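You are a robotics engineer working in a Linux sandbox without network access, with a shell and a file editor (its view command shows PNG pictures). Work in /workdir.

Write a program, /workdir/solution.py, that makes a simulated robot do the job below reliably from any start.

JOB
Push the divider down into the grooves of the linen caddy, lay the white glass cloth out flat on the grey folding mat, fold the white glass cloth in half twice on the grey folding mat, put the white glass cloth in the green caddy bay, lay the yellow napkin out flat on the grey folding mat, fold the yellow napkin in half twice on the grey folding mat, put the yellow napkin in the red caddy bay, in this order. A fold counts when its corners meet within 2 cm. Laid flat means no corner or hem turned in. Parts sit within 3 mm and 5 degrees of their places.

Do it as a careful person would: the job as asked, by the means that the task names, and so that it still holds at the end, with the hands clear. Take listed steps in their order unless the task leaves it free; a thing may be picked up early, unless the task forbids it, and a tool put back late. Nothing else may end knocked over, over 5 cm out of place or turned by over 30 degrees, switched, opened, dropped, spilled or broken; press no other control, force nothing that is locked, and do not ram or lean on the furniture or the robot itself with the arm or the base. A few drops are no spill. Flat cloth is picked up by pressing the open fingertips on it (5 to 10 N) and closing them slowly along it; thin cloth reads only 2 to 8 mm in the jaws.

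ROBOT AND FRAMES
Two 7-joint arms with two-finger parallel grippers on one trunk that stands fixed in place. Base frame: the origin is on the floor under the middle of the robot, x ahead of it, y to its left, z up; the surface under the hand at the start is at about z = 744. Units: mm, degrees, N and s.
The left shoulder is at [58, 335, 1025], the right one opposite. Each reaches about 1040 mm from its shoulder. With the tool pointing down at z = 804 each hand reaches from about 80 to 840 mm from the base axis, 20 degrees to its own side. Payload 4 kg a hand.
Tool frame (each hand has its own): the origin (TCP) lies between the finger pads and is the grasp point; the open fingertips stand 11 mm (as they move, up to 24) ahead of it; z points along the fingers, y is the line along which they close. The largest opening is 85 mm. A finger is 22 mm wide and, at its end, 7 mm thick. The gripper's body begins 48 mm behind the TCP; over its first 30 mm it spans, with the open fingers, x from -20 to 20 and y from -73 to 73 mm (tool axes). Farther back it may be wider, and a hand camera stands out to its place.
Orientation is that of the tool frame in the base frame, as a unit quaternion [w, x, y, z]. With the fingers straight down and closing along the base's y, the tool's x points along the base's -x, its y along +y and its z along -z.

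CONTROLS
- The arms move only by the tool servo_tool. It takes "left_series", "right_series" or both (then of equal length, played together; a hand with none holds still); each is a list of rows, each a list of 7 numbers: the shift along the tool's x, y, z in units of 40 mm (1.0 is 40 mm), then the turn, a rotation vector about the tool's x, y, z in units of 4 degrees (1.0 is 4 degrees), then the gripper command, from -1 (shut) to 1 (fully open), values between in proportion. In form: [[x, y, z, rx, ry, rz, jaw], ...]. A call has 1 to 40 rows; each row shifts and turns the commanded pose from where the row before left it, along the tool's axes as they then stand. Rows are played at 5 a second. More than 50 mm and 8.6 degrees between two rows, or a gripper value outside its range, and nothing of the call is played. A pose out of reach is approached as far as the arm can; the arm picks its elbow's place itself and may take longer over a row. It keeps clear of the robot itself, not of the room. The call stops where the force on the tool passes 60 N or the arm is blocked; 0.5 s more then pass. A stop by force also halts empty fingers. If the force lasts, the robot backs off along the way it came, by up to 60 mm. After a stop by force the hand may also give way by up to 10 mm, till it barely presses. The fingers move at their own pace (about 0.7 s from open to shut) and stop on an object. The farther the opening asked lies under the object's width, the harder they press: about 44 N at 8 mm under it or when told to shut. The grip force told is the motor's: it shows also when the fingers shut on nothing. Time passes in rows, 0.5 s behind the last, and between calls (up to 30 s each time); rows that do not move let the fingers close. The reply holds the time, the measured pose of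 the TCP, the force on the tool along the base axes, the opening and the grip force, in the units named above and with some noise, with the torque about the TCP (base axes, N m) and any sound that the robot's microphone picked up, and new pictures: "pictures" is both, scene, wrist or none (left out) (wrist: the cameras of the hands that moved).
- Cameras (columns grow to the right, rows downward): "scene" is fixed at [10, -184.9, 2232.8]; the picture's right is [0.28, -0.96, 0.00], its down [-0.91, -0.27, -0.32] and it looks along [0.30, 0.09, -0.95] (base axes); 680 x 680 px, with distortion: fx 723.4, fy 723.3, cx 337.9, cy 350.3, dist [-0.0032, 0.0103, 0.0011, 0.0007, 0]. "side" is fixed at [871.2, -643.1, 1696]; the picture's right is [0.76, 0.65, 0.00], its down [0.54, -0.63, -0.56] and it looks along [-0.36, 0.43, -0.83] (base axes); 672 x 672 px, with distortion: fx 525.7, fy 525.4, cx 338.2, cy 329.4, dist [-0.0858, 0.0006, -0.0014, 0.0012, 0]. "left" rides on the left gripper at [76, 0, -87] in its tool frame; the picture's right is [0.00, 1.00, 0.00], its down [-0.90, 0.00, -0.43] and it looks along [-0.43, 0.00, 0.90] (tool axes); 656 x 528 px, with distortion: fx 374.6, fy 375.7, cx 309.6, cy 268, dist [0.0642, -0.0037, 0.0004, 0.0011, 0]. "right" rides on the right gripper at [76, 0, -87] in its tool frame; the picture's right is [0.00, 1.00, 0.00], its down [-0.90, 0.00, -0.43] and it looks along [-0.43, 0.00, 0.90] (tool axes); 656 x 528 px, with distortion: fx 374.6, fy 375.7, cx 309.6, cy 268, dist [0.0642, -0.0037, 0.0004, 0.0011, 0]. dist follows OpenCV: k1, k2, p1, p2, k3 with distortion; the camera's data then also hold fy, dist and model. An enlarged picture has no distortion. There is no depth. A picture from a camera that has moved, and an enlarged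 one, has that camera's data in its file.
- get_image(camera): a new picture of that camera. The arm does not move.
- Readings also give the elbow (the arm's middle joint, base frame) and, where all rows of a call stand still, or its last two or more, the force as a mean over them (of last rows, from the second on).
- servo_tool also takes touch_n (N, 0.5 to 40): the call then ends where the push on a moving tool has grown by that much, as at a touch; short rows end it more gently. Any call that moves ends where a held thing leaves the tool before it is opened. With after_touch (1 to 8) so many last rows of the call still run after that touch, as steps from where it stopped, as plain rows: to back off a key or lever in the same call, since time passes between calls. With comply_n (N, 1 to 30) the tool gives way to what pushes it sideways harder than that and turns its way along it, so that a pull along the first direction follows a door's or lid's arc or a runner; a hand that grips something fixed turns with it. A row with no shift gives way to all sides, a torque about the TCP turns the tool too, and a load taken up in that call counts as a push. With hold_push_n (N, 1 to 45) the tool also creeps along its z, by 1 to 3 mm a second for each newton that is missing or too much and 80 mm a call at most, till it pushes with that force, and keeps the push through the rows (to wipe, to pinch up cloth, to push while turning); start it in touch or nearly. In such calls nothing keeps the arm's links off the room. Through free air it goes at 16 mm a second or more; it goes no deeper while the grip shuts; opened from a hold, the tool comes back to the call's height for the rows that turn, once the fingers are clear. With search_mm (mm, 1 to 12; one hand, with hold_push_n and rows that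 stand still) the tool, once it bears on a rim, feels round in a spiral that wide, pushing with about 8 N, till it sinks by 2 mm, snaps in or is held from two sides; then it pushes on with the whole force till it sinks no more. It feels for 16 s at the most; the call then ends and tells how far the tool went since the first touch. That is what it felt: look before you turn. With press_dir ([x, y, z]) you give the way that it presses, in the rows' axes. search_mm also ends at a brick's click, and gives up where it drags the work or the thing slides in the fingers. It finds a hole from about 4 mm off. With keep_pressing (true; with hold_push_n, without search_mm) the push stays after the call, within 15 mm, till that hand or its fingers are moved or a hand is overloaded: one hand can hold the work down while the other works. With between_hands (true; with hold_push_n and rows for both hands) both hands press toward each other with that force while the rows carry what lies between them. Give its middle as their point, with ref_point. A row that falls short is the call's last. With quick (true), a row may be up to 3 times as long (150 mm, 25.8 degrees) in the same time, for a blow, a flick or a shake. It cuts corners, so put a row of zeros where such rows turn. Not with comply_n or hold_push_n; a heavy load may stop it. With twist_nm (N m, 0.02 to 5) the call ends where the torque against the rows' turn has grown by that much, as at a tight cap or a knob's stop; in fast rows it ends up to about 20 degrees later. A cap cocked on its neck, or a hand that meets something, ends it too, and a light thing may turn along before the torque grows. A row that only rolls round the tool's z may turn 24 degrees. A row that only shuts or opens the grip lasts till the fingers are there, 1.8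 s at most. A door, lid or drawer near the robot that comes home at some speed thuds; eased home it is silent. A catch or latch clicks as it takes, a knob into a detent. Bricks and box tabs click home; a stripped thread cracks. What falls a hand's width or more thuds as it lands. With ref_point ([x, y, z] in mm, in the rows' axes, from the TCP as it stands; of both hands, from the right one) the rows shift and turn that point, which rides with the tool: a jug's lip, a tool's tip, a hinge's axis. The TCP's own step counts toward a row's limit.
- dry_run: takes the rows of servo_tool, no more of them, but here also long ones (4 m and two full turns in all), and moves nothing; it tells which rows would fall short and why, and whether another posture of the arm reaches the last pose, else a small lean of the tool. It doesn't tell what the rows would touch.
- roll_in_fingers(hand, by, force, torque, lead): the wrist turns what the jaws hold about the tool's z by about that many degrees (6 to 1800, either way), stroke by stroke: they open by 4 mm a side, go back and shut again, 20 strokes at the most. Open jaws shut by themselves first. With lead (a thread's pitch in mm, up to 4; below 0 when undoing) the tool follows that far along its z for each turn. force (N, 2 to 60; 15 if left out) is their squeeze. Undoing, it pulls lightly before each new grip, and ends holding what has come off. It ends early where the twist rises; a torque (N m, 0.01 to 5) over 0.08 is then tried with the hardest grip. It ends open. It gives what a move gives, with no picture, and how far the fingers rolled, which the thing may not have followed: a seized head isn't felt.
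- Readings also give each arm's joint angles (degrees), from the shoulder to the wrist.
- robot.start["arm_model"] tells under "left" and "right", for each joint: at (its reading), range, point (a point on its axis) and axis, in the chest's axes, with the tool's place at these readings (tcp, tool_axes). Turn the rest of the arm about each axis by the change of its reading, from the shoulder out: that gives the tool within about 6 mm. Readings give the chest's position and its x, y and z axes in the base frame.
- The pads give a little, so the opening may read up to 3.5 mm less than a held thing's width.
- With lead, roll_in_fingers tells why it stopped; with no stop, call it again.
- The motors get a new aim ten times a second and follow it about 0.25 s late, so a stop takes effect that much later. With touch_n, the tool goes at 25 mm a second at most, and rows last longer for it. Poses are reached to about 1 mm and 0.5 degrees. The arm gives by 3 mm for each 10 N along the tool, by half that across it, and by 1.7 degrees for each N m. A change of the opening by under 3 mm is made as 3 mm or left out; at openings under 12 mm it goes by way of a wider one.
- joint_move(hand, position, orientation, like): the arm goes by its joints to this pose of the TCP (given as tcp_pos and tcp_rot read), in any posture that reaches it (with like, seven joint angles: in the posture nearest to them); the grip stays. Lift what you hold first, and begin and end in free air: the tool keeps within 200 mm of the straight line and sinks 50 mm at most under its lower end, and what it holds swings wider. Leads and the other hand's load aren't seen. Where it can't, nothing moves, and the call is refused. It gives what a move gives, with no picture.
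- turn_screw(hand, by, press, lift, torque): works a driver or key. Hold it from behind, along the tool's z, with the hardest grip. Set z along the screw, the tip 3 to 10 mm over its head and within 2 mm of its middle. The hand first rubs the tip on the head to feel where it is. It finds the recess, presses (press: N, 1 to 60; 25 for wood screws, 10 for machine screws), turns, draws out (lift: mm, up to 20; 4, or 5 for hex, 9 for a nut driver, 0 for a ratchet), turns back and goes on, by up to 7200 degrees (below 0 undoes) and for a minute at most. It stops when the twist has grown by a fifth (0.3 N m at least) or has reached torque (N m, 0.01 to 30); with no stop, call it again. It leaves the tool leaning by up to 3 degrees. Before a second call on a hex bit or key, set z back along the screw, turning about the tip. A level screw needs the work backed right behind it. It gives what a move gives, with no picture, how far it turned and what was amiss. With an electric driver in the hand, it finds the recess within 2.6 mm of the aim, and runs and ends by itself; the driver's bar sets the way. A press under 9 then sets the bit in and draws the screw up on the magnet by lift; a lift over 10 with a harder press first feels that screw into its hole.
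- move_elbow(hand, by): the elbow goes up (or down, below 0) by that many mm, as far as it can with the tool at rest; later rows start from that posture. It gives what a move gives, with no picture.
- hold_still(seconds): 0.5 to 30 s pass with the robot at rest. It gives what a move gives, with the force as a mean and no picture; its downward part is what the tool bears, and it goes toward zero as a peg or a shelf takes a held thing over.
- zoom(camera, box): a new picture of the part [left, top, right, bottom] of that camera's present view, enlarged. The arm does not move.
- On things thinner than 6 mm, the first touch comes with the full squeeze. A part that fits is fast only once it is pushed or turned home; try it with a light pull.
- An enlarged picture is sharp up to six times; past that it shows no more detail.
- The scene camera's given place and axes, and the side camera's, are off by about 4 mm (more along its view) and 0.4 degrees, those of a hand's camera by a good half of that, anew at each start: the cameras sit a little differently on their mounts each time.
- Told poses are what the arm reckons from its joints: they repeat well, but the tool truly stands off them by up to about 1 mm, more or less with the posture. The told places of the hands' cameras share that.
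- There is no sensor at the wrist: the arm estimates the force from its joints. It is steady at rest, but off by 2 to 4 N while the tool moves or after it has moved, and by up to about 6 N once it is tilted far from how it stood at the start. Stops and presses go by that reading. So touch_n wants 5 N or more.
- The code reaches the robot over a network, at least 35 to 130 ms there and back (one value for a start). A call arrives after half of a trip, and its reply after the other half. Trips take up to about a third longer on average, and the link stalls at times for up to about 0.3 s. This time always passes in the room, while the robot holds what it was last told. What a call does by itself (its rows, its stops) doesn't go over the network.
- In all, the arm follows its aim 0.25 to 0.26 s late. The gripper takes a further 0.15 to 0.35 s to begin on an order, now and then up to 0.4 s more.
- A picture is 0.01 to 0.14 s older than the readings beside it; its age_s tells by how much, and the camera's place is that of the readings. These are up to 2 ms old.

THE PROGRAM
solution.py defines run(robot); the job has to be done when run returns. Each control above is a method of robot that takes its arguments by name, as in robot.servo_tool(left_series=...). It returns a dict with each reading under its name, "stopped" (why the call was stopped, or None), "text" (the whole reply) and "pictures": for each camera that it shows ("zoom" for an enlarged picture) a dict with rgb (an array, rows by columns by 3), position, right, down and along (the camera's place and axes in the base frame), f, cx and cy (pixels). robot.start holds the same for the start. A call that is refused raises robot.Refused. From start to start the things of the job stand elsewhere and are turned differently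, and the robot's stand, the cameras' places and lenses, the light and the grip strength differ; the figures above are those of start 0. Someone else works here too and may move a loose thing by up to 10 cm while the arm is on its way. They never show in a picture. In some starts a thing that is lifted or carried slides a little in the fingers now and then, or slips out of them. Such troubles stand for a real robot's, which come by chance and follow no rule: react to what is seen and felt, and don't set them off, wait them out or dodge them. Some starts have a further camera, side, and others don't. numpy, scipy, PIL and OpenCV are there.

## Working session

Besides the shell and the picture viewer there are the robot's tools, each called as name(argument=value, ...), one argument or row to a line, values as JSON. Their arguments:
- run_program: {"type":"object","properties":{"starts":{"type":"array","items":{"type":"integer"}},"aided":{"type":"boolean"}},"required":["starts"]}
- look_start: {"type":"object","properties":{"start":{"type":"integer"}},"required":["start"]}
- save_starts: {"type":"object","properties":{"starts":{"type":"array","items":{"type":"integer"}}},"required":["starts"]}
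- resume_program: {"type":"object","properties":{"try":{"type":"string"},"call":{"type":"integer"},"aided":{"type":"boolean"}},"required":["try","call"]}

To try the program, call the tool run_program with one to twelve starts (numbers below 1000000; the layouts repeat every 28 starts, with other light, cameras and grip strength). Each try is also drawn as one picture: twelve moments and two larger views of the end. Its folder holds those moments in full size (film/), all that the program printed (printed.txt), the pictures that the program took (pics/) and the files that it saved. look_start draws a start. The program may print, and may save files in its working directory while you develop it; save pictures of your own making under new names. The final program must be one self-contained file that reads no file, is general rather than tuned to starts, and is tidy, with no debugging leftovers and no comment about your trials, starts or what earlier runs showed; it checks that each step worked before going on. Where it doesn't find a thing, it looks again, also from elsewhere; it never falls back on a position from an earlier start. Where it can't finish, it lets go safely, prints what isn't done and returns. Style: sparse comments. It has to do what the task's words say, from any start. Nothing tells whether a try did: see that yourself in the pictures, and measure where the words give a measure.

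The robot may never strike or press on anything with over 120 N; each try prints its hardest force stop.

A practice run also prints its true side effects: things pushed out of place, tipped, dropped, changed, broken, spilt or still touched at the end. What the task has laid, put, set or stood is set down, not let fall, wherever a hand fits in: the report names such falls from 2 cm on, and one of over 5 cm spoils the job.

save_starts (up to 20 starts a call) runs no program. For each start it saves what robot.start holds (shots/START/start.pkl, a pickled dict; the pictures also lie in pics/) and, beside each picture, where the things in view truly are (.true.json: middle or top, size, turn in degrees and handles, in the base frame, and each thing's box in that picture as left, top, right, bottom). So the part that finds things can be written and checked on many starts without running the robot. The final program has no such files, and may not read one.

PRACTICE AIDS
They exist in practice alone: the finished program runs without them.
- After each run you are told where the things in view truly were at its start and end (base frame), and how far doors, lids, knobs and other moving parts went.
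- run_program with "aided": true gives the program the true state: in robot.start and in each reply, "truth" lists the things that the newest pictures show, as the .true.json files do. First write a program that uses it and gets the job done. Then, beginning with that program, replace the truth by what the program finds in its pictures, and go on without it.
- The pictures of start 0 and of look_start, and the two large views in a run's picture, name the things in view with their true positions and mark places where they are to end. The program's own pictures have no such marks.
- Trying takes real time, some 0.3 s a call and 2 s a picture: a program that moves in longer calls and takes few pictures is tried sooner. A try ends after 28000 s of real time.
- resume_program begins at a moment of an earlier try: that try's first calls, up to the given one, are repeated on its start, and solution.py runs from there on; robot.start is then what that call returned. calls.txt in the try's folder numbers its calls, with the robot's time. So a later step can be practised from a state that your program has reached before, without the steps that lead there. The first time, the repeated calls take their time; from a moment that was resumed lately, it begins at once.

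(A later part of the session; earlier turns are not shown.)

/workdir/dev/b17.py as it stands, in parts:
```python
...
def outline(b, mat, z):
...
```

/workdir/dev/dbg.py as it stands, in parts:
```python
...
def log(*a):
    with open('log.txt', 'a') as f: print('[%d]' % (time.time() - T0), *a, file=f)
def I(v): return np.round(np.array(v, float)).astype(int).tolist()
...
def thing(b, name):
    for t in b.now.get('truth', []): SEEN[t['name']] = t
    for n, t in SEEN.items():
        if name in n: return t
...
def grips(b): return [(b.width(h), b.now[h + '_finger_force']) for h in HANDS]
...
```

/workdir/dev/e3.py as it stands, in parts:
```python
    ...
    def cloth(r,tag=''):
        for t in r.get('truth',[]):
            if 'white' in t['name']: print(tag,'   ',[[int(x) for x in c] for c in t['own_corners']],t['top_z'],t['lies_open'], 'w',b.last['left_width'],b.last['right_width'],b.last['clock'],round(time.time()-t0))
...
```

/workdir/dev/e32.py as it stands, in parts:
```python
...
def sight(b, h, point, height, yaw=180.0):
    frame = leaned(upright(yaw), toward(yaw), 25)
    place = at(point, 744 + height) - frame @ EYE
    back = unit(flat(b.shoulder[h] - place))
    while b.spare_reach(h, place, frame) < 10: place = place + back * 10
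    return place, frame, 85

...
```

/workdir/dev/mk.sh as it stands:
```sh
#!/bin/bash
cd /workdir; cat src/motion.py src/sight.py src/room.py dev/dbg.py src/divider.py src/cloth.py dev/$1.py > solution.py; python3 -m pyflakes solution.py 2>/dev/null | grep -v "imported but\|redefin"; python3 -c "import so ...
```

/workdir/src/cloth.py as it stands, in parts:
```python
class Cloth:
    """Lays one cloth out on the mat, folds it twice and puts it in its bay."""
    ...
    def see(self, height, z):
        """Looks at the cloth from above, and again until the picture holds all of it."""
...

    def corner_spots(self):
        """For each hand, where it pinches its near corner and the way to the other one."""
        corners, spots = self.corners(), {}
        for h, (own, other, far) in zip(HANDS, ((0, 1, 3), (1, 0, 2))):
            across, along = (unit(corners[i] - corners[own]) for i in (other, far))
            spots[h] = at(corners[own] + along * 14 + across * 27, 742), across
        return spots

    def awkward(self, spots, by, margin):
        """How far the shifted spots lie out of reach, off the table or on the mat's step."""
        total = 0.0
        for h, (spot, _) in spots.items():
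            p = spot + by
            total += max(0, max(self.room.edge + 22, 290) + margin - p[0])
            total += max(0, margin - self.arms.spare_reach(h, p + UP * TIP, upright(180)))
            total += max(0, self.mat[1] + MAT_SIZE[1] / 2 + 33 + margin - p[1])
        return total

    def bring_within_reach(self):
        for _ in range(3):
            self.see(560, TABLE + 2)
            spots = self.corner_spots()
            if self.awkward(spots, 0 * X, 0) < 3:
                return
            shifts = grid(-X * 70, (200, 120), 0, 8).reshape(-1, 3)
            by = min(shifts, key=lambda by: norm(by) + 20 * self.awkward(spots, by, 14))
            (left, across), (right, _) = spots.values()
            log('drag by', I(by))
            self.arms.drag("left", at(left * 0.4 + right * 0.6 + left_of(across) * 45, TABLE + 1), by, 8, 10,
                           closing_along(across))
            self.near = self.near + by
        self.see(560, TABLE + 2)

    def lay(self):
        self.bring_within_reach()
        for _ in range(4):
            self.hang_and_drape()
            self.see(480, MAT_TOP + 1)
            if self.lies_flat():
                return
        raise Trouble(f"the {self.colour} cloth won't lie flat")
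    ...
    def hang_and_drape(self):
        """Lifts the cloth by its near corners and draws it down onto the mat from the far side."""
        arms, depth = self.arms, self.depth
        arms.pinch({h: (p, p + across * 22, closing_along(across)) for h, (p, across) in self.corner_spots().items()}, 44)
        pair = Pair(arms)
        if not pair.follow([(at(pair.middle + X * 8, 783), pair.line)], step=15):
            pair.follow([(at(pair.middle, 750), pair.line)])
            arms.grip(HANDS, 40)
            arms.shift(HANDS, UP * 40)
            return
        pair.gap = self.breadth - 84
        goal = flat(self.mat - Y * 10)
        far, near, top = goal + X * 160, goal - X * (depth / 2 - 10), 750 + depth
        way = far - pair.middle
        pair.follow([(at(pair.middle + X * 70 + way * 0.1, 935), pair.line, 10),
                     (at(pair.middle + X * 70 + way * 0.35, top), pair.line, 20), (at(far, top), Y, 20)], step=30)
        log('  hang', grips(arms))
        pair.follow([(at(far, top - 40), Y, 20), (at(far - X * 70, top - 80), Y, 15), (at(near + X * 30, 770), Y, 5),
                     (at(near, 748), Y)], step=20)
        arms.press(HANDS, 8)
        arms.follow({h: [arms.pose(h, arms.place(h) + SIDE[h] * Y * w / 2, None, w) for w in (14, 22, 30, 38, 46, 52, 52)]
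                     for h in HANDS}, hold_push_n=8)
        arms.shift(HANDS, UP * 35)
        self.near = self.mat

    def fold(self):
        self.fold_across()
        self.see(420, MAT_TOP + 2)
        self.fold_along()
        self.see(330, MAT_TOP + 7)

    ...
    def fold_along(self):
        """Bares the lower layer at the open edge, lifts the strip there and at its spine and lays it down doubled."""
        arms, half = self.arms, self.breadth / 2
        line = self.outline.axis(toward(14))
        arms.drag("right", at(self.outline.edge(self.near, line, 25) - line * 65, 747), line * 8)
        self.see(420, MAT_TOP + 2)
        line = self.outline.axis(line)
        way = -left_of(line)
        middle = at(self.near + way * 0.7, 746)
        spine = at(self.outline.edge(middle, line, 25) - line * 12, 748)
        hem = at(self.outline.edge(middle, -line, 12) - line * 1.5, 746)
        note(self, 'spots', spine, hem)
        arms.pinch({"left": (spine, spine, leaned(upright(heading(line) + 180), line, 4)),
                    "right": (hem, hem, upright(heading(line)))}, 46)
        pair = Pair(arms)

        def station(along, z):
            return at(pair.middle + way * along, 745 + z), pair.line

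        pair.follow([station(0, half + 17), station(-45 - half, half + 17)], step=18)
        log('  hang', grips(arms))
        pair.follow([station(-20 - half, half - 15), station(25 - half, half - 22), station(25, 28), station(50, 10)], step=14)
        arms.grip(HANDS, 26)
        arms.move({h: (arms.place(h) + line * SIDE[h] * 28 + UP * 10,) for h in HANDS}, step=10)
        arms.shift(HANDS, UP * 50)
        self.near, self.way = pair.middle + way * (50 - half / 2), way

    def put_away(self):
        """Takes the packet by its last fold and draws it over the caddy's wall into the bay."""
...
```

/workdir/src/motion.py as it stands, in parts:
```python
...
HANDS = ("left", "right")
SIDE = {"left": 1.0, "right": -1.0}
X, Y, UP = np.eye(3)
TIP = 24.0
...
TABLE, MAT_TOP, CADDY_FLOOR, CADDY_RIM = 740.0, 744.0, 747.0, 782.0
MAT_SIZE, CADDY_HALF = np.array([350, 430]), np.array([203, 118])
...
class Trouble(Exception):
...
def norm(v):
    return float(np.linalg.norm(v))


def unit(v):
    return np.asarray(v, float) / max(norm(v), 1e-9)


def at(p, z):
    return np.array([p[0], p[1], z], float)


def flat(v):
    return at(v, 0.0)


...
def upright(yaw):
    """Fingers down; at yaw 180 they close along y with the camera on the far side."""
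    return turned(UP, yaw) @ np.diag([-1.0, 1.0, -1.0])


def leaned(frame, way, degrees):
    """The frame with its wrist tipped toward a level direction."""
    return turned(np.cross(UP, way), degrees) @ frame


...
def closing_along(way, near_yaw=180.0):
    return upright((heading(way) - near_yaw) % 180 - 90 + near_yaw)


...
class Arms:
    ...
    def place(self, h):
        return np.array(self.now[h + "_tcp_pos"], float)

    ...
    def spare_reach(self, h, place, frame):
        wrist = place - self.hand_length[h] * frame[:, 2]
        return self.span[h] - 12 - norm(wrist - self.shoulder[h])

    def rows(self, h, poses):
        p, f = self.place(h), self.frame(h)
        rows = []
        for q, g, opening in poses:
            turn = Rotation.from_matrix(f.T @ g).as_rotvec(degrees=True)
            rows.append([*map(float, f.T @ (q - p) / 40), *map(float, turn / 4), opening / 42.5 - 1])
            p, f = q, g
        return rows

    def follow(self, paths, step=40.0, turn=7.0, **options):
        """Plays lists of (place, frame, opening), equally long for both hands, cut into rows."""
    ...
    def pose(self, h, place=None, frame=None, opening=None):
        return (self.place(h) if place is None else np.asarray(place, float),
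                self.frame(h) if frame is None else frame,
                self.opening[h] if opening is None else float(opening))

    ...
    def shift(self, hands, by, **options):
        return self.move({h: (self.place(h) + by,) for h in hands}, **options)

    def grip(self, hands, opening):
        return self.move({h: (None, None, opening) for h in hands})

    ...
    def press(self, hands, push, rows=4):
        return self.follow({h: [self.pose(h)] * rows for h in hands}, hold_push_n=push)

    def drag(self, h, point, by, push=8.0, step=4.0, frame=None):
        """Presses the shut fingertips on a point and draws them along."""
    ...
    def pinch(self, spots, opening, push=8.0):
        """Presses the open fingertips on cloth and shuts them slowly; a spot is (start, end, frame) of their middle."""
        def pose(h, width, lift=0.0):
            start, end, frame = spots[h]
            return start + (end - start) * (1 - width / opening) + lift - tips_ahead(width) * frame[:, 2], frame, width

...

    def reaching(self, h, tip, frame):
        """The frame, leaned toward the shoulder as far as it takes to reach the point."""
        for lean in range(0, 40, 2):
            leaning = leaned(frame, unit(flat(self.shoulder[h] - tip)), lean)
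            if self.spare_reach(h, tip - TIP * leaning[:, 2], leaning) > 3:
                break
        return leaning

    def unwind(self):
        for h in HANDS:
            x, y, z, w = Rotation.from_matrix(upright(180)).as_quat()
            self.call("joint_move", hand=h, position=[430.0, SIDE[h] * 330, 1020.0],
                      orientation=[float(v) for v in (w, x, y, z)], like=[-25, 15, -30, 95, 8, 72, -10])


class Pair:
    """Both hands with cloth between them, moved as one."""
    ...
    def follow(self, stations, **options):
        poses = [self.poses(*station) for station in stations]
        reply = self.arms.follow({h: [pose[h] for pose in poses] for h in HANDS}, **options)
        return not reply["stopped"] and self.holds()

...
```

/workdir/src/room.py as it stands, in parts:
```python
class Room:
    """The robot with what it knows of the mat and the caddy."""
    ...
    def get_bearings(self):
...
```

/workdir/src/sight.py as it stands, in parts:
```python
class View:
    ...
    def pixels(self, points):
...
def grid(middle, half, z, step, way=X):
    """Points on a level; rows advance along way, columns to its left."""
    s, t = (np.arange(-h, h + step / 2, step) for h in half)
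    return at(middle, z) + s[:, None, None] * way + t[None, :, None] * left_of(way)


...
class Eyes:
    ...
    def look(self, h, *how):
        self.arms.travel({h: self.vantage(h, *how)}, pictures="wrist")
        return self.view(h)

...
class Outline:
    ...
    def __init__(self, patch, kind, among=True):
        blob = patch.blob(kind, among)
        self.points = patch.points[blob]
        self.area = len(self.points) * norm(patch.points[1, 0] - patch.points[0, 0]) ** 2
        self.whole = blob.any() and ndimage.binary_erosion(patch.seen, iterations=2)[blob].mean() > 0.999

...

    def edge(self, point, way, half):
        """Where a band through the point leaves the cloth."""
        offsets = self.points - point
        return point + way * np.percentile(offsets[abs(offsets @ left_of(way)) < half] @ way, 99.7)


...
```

```bash
cd /workdir; python3 - <<'E'
import re
p='src/motion.py'; s=open(p).read()
old=s[s.index("    def reaching(self"):s.index("    def unwind")]
new='''    def reaching(self, h, tip, frame):
        """The frame, leaned toward or away from the shoulder as far as it takes to reach the point."""
        inward = unit(flat(self.shoulder[h] - tip))
        for lean in sorted(range(-24, 40, 2), key=abs):
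            leaning = leaned(frame, inward, lean)
            if not self.out_of_reach(h, tip - TIP * leaning[:, 2], leaning, 3):
                return leaning
        return frame

'''
s=s.replace(old,new)
s=s.replace('''    def rows(self, h, poses):''','''    def out_of_reach(self, h, place, frame, margin):
        """By how much the wrist would be too far from the shoulder, or too near."""
        spare = self.spare_reach(h, place, frame)
        return max(0, margin - spare, margin + spare - self.span[h] + 262)

    def rows(self, h, poses):''')
open(p,'w').write(s)

p='src/sight.py'; s=open(p).read()
s=s.replace('''        self.area = len(self.points) * norm(patch.points[1, 0] - patch.points[0, 0]) ** 2
''','''        self.cell = norm(patch.points[1, 0] - patch.points[0, 0]) ** 2
        self.area = len(self.points) * self.cell
''')
s=s.replace('''    def edge(self, point, way, half):''','''    def corner_angle(self, corner):
        return 360 * self.cell * np.sum(np.linalg.norm(self.points - corner, axis=1) < 20) / (math.pi * 20 ** 2)

    def edge(self, point, way, half):''')
open(p,'w').write(s)

p='src/cloth.py'; s=open(p).read()
old=s[s.index("    def corner_spots(self"):s.index("    def fold(self)")]
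new='''    def corner_spots(self):
        """For each hand, where it pinches its near corner, and the ways along the two edges from there."""
        corners, spots = self.corners(), {}
        for h, (own, other, far) in zip(HANDS, ((0, 1, 3), (1, 0, 2))):
            across, along = (unit(corners[i] - corners[own]) for i in (other, far))
            spots[h] = at(corners[own] + along * 14 + across * 29, 743), across, along
        return spots

    def awkward(self, h, spot, margin):
        """How far a spot lies out of reach, off the table or on the mat's step."""
        off_mat = max(abs(spot - self.mat)[:2] - MAT_SIZE / 2 - (12, 30))
        return (max(0, max(self.room.edge + 2, 258) + margin - spot[0]) + max(0, margin - off_mat)
                + self.arms.out_of_reach(h, spot + UP * TIP, upright(180), margin))

    def bring_within_reach(self):
        """Pulls each near corner to where its hand can pinch it; pushed cloth would only buckle."""
        for _ in range(3):
            spots = {h: spot for h, spot in self.corner_spots().items() if self.awkward(h, spot[0], 0) > 2}
            if not spots:
                return
            for h, (spot, across, along) in spots.items():
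                shifts = [by for by in grid(-X * 50, (180, 120), 0, 6).reshape(-1, 3) if by @ across > -0.25 * norm(by)]
                by = min(shifts, key=lambda by: norm(by) + 20 * self.awkward(h, spot + by, 14))
                ahead = 50 * np.maximum(0, (unit(by) @ along, unit(by) @ across))
                point = spot + along * (25 + ahead[0]) + across * (10 + ahead[1] + np.clip(-by @ along, 0, 110))
                log('drag', h, 'by', I(by), 'at', I(point - spot), 'spot', I(spot - self.mat))
                self.arms.drag("left", point, by, 8, 10, closing_along(across))
            self.near = self.near + by / 2
            self.see(560, TABLE + 2)

    def lay(self):
        self.see(560, TABLE + 2)
        self.bring_within_reach()
        for _ in range(4):
            self.hang_and_drape()
            self.see(480, MAT_TOP + 1)
            if self.lies_flat():
                return
        raise Trouble(f"the {self.colour} cloth won't lie flat")

    def lies_flat(self):
        corners = self.corners()
        sides = np.linalg.norm(corners - np.roll(corners, -1, 0), axis=1)
        log('flat?', I(sides), round(self.outline.area / self.depth / self.breadth, 3), I([self.outline.corner_angle(c) for c in corners]))
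        return (np.all(abs(self.outline.points - self.mat)[:, :2] < MAT_SIZE / 2 + 3)
                and np.all(sides > np.tile((self.breadth, self.depth), 2) - 20)
                and max(map(self.outline.corner_angle, corners)) < 112
                and self.outline.area > 0.93 * self.depth * self.breadth)

    def hang_and_drape(self):
        """Lifts the cloth by its near corners and draws it down onto the mat from the far side."""
        arms, depth = self.arms, self.depth
        spots = self.corner_spots()
        arms.pinch({h: (p, p + across * 22, closing_along(across)) for h, (p, across, _) in spots.items()}, 44)
        pair = Pair(arms)
        if not pair.follow([(at(pair.middle + X * 8, 783), pair.line)], step=15):
            pair.follow([(at(pair.middle, 750), pair.line)])
            arms.grip(HANDS, 40)
            arms.shift(HANDS, UP * 40)
            return
        pair.gap = self.breadth - 96
        goal = flat(self.mat - Y * 10)
        far, near, top = goal + X * 165, goal - X * (depth / 2 - 10), 750 + depth
        way = far - pair.middle
        pair.follow([(at(pair.middle + X * 70 + way * 0.1, 935), pair.line, 10),
                     (at(pair.middle + X * 70 + way * 0.35, top), pair.line, 15)] + [(at(far, top), Y, 15)] * 6, step=30)
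        log('  hang', grips(arms), I(corners(arms, self.colour) - at(far, 745)))
        pair.follow([(at(far - X * back, top - down), Y, lean) for back, down, lean in ((15, 74, 15), (90, 100, 15), (180, 170, 10))]
                    + [(at(near + X * 15, 790), Y, 5), (at(near, 772), Y)], step=16)
        pair.follow([(at(near, 748), Y)], step=12)
        arms.press(HANDS, 8)
        arms.follow({h: [arms.pose(h, arms.place(h) + SIDE[h] * Y * w / 2, None, w) for w in (14, 22, 30, 38, 46, 52, 52)]
                     for h in HANDS}, hold_push_n=8)
        arms.shift(HANDS, UP * 35)
        self.near = self.mat

'''
s=s.replace(old,new)
s=s.replace('''        pair = Pair(arms)

        def station(along, z):
            return at(pair.middle + way * along, 745 + z), pair.line
''','''        pair = Pair(arms)
        end = pair.middle + way * max(50, half + hem[1])

        def station(back, z):
            return at(end - way * back, 745 + z), pair.line
''')
s=s.replace('''        pair.follow([station(0, half + 17), station(-45 - half, half + 17)], step=18)
''','''        pair.follow([(at(pair.middle, 762 + half), pair.line), station(half + 95, half + 17)], step=18)
''')
s=s.replace('''[station(-20 - half, half - 15), station(25 - half, half - 22), station(25, 28), station(50, 10)]''','''[station(half + 70, half - 15), station(half + 25, half - 22), station(25, 28), station(0, 10)]''')
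s=s.replace("self.near, self.way = pair.middle + way * (50 - half / 2), way","self.near, self.way = end - way * half / 2, way")
open(p,'w').write(s)
E
cat > dev/e39.py <<'E'

def closeup(c, tag, z):
    import pickle
    C = corners(c.arms, c.colour); p = C.mean(0)
    v = c.eyes.look('right', p + c.way * 30, 190, 180)
    px = v.pixels(at(p + c.way * 10, z)); r = 130
    zr = c.arms.robot.zoom(camera='right', box=[int(px[0] - r), int(px[1] - r), int(px[0] + r), int(px[1] + r)])
    pickle.dump(dict(C=corners(c.arms, c.colour), way=c.way, picture=dict(v.picture), zoom=dict(zr['pictures']['zoom']), mount=c.eyes.mount['right'], grey=v.grey), open('close_%s_%s.pkl' % (c.colour, tag), 'wb'))

def run(robot):
    room = Room(robot); room.get_bearings()
    log('mat', I(room.mat), thing(room.arms, 'mat')['top'], 'edge', room.edge - room.mat[0], room.arms.now['clock'])
    for args in (('white', 280, 360, 'green'), ('yellow', 302, 299, 'red')):
        c = Cloth(room, *args)
        try:
            c.lay(); c.fold(); closeup(c, 'fold', 752); c.put_away(); closeup(c, 'bay', 755)
        except Trouble as t: log('TROUBLE', t); return
E
dev/mk.sh e39
```

```text
(no output)
```

run_program(
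  starts=[8,16,3,12,14,19],
  aided=true,
)

```text
start 8: the program ran to its end; ended at 420 s after 159 calls; force stops 0; side effects: none; picture: runs/045_start8/film.png
truly, at the start (base frame, mm): linen caddy middle [484.0, -579.0, 761.0], turned -92.0 degrees; divider middle [662.0, -155.0, 781.0], turned -79.0 degrees; white glass cloth middle [376.0, 200.0, 741.0], its own corners [[197.0, 332.0, 706.0], [292.0, -10.0, 745.0], [561.0, 69.0, 742.0], [448.0, 412.0, 741.0]], 100% lying open; grey folding mat top [435.0, -195.0, 744.0], turned -90.0 degrees; green caddy bay top [384.0, -576.0, 747.0], turned -92.0 degrees; yellow napkin middle [655.0, 148.0, 741.0], its own corners [[500.0, 307.0, 741.0], [496.0, 5.0, 746.0], [800.0, -5.0, 741.0], [804.0, 297.0, 742.0]], 100% lying open; red caddy bay top [583.0, -582.0, 747.0], turned -92.0 degrees; leaflet middle [814.0, -479.0, 873.0], turned -90.0 degrees; slotted rest middle [662.0, -155.0, 752.0], turned -79.0 degrees
truly, at the end (base frame, mm): linen caddy middle [484.0, -579.0, 761.0], turned -92.0 degrees; divider middle [662.0, -155.0, 781.0], turned -79.0 degrees; white glass cloth middle [386.0, -567.0, 751.0], its own corners [[307.0, -492.0, 751.0], [325.0, -489.0, 748.0], [330.0, -474.0, 750.0], [326.0, -474.0, 752.0]], 28% lying open; grey folding mat top [435.0, -195.0, 744.0], turned -90.0 degrees; green caddy bay top [384.0, -576.0, 747.0], turned -92.0 degrees; yellow napkin middle [587.0, -576.0, 751.0], its own corners [[510.0, -516.0, 751.0], [513.0, -503.0, 748.0], [511.0, -496.0, 749.0], [521.0, -510.0, 750.0]], 27% lying open; red caddy bay top [583.0, -582.0, 747.0], turned -92.0 degrees; leaflet middle [814.0, -479.0, 873.0], turned -90.0 degrees; slotted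 rest middle [662.0, -155.0, 752.0], turned -79.0 degrees

start 16: the program ran to its end; ended at 370 s after 129 calls; force stops 0; side effects: none; picture: runs/045_start16/film.png
truly, at the start (base frame, mm): linen caddy middle [524.0, -381.0, 761.0], turned -95.0 degrees; divider middle [694.0, -80.0, 781.0], turned -91.0 degrees; white glass cloth middle [455.0, 419.0, 741.0], its own corners [[321.0, 614.0, 741.0], [301.0, 254.0, 741.0], [580.0, 229.0, 743.0], [600.0, 590.0, 741.0]], 100% lying open; grey folding mat top [485.0, 5.0, 744.0], turned -90.0 degrees; green caddy bay top [425.0, -372.0, 747.0], turned -95.0 degrees; yellow napkin middle [679.0, 360.0, 741.0], its own corners [[569.0, 553.0, 741.0], [491.0, 261.0, 741.0], [782.0, 176.0, 741.0], [861.0, 468.0, 742.0]], 100% lying open; red caddy bay top [624.0, -391.0, 747.0], turned -95.0 degrees; slotted rest middle [694.0, -80.0, 752.0], turned -91.0 degrees; leaflet middle [864.0, -266.0, 873.0], turned -90.0 degrees
truly, at the end (base frame, mm): linen caddy middle [524.0, -381.0, 761.0], turned -95.0 degrees; divider middle [694.0, -80.0, 781.0], turned -91.0 degrees; white glass cloth middle [428.0, -362.0, 753.0], its own corners [[355.0, -278.0, 749.0], [390.0, -271.0, 748.0], [386.0, -264.0, 750.0], [382.0, -264.0, 751.0]], 27% lying open; grey folding mat top [485.0, 5.0, 744.0], turned -90.0 degrees; green caddy bay top [425.0, -372.0, 747.0], turned -95.0 degrees; yellow napkin middle [502.0, -68.0, 749.0], its own corners [[426.0, -1.0, 747.0], [423.0, -13.0, 745.0], [411.0, -10.0, 745.0], [427.0, -8.0, 747.0]], 27% lying open; red caddy bay top [624.0, -391.0, 747.0], turned -95.0 degrees; leaflet middle [864.0, -266.0, 873.0], turned -90.0 degrees

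start 3: the program ran to its end; ended at 397 s after 151 calls; force stops 0; side effects: none; picture: runs/045_start3/film.png
truly, at the start (base frame, mm): linen caddy middle [620.0, -468.0, 761.0], turned 78.0 degrees; divider middle [817.0, -36.0, 781.0], turned -87.0 degrees; white glass cloth middle [540.0, 294.0, 741.0], its own corners [[382.0, 471.0, 741.0], [408.0, 111.0, 747.0], [688.0, 123.0, 746.0], [662.0, 483.0, 741.0]], 100% lying open; grey folding mat top [585.0, -95.0, 744.0], turned -90.0 degrees; green caddy bay top [718.0, -489.0, 747.0], turned 78.0 degrees; yellow napkin middle [787.0, 273.0, 741.0], its own corners [[588.0, 372.0, 741.0], [686.0, 86.0, 746.0], [975.0, 178.0, 741.0], [877.0, 464.0, 742.0]], 100% lying open; red caddy bay top [522.0, -448.0, 747.0], turned 78.0 degrees
truly, at the end (base frame, mm): linen caddy middle [620.0, -468.0, 761.0], turned 78.0 degrees; divider middle [817.0, -36.0, 781.0], turned -87.0 degrees; white glass cloth middle [718.0, -491.0, 751.0], its own corners [[653.0, -390.0, 748.0], [681.0, -398.0, 748.0], [686.0, -396.0, 749.0], [675.0, -391.0, 749.0]], 29% lying open; grey folding mat top [585.0, -95.0, 744.0], turned -90.0 degrees; green caddy bay top [718.0, -489.0, 747.0], turned 78.0 degrees; yellow napkin middle [530.0, -66.0, 749.0], its own corners [[418.0, -21.0, 750.0], [477.0, -13.0, 745.0], [457.0, -11.0, 745.0], [428.0, -23.0, 745.0]], 29% lying open; red caddy bay top [522.0, -448.0, 747.0], turned 78.0 degrees; slotted rest middle [817.0, -36.0, 752.0], turned -87.0 degrees

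start 12: the program ran to its end; ended at 199 s after 71 calls; force stops 0; side effects: none; picture: runs/045_start12/film.png
truly, at the start (base frame, mm): linen caddy middle [592.0, -418.0, 761.0], turned -91.0 degrees; divider middle [741.0, -45.0, 781.0], turned -90.0 degrees; white glass cloth middle [478.0, 343.0, 741.0], its own corners [[307.0, 504.0, 732.0], [364.0, 149.0, 745.0], [642.0, 185.0, 743.0], [582.0, 542.0, 741.0]], 100% lying open; grey folding mat top [535.0, -45.0, 744.0], turned -90.0 degrees; green caddy bay top [492.0, -417.0, 747.0], turned -91.0 degrees; yellow napkin middle [744.0, 315.0, 741.0], its own corners [[668.0, 523.0, 741.0], [542.0, 248.0, 741.0], [815.0, 116.0, 741.0], [941.0, 391.0, 742.0]], 100% lying open; red caddy bay top [692.0, -419.0, 747.0], turned -91.0 degrees; slotted rest middle [741.0, -45.0, 752.0], turned -90.0 degrees
truly, at the end (base frame, mm): linen caddy middle [592.0, -418.0, 761.0], turned -91.0 degrees; divider middle [741.0, -45.0, 781.0], turned -90.0 degrees; white glass cloth middle [520.0, -92.0, 747.0], its own corners [[358.0, 59.0, 746.0], [410.0, -202.0, 757.0], [659.0, -258.0, 746.0], [630.0, 95.0, 745.0]], 93% lying open; grey folding mat top [535.0, -45.0, 744.0], turned -90.0 degrees; green caddy bay top [492.0, -417.0, 747.0], turned -91.0 degrees; yellow napkin middle [744.0, 315.0, 741.0], its own corners [[668.0, 523.0, 741.0], [541.0, 248.0, 741.0], [815.0, 116.0, 741.0], [941.0, 391.0, 742.0]], 100% lying open; red caddy bay top [692.0, -419.0, 747.0], turned -91.0 degrees

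start 14: the program ran to its end; ended at 186 s after 65 calls; force stops 0; side effects: none; picture: runs/045_start14/film.png
truly, at the start (base frame, mm): linen caddy middle [601.0, -518.0, 761.0], turned -89.0 degrees; divider middle [796.0, -82.0, 781.0], turned -90.0 degrees; white glass cloth middle [525.0, 227.0, 741.0], its own corners [[379.0, 413.0, 741.0], [382.0, 52.0, 741.0], [662.0, 46.0, 746.0], [659.0, 407.0, 742.0]], 100% lying open; grey folding mat top [585.0, -145.0, 744.0], turned -90.0 degrees; green caddy bay top [501.0, -521.0, 747.0], turned -89.0 degrees; yellow napkin middle [767.0, 269.0, 740.0], its own corners [[592.0, 405.0, 741.0], [630.0, 105.0, 741.0], [932.0, 138.0, 741.0], [893.0, 438.0, 742.0]], 100% lying open; red caddy bay top [701.0, -516.0, 747.0], turned -89.0 degrees; slotted rest middle [796.0, -82.0, 752.0], turned -90.0 degrees
truly, at the end (base frame, mm): linen caddy middle [601.0, -518.0, 761.0], turned -89.0 degrees; divider middle [796.0, -82.0, 781.0], turned -90.0 degrees; white glass cloth middle [562.0, -175.0, 746.0], its own corners [[439.0, 11.0, 750.0], [431.0, -321.0, 746.0], [679.0, -346.0, 745.0], [707.0, -11.0, 745.0]], 92% lying open; grey folding mat top [585.0, -145.0, 744.0], turned -90.0 degrees; green caddy bay top [501.0, -521.0, 747.0], turned -89.0 degrees; yellow napkin middle [767.0, 269.0, 740.0], its own corners [[592.0, 405.0, 741.0], [630.0, 105.0, 741.0], [932.0, 138.0, 741.0], [893.0, 438.0, 742.0]], 100% lying open; red caddy bay top [701.0, -516.0, 747.0], turned -89.0 degrees

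start 19: the program ran to its end; ended at 359 s after 134 calls; force stops 0; side effects: none; picture: runs/045_start19/film.png
truly, at the start (base frame, mm): linen caddy middle [573.0, -439.0, 761.0], turned -93.0 degrees; divider middle [757.0, 10.0, 781.0], turned -94.0 degrees; white glass cloth middle [486.0, 327.0, 741.0], its own corners [[359.0, 527.0, 741.0], [326.0, 168.0, 740.0], [604.0, 133.0, 746.0], [637.0, 493.0, 742.0]], 100% lying open; grey folding mat top [535.0, -45.0, 744.0], turned -90.0 degrees; green caddy bay top [473.0, -434.0, 747.0], turned -93.0 degrees; yellow napkin middle [740.0, 369.0, 740.0], its own corners [[613.0, 551.0, 741.0], [561.0, 253.0, 741.0], [859.0, 195.0, 741.0], [911.0, 493.0, 742.0]], 100% lying open; red caddy bay top [673.0, -443.0, 747.0], turned -93.0 degrees; slotted rest middle [757.0, 10.0, 752.0], turned -94.0 degrees
truly, at the end (base frame, mm): linen caddy middle [573.0, -439.0, 761.0], turned -93.0 degrees; divider middle [757.0, 10.0, 781.0], turned -94.0 degrees; white glass cloth middle [477.0, -425.0, 752.0], its own corners [[413.0, -336.0, 751.0], [410.0, -341.0, 748.0], [434.0, -325.0, 749.0], [440.0, -326.0, 752.0]], 27% lying open; grey folding mat top [535.0, -45.0, 744.0], turned -90.0 degrees; green caddy bay top [473.0, -434.0, 747.0], turned -93.0 degrees; yellow napkin middle [517.0, -66.0, 748.0], its own corners [[424.0, -12.0, 749.0], [434.0, -19.0, 745.0], [439.0, -12.0, 745.0], [430.0, -12.0, 747.0]], 27% lying open; red caddy bay top [673.0, -443.0, 747.0], turned -93.0 degrees; leaflet middle [909.0, -306.0, 873.0], turned -91.0 degrees
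```

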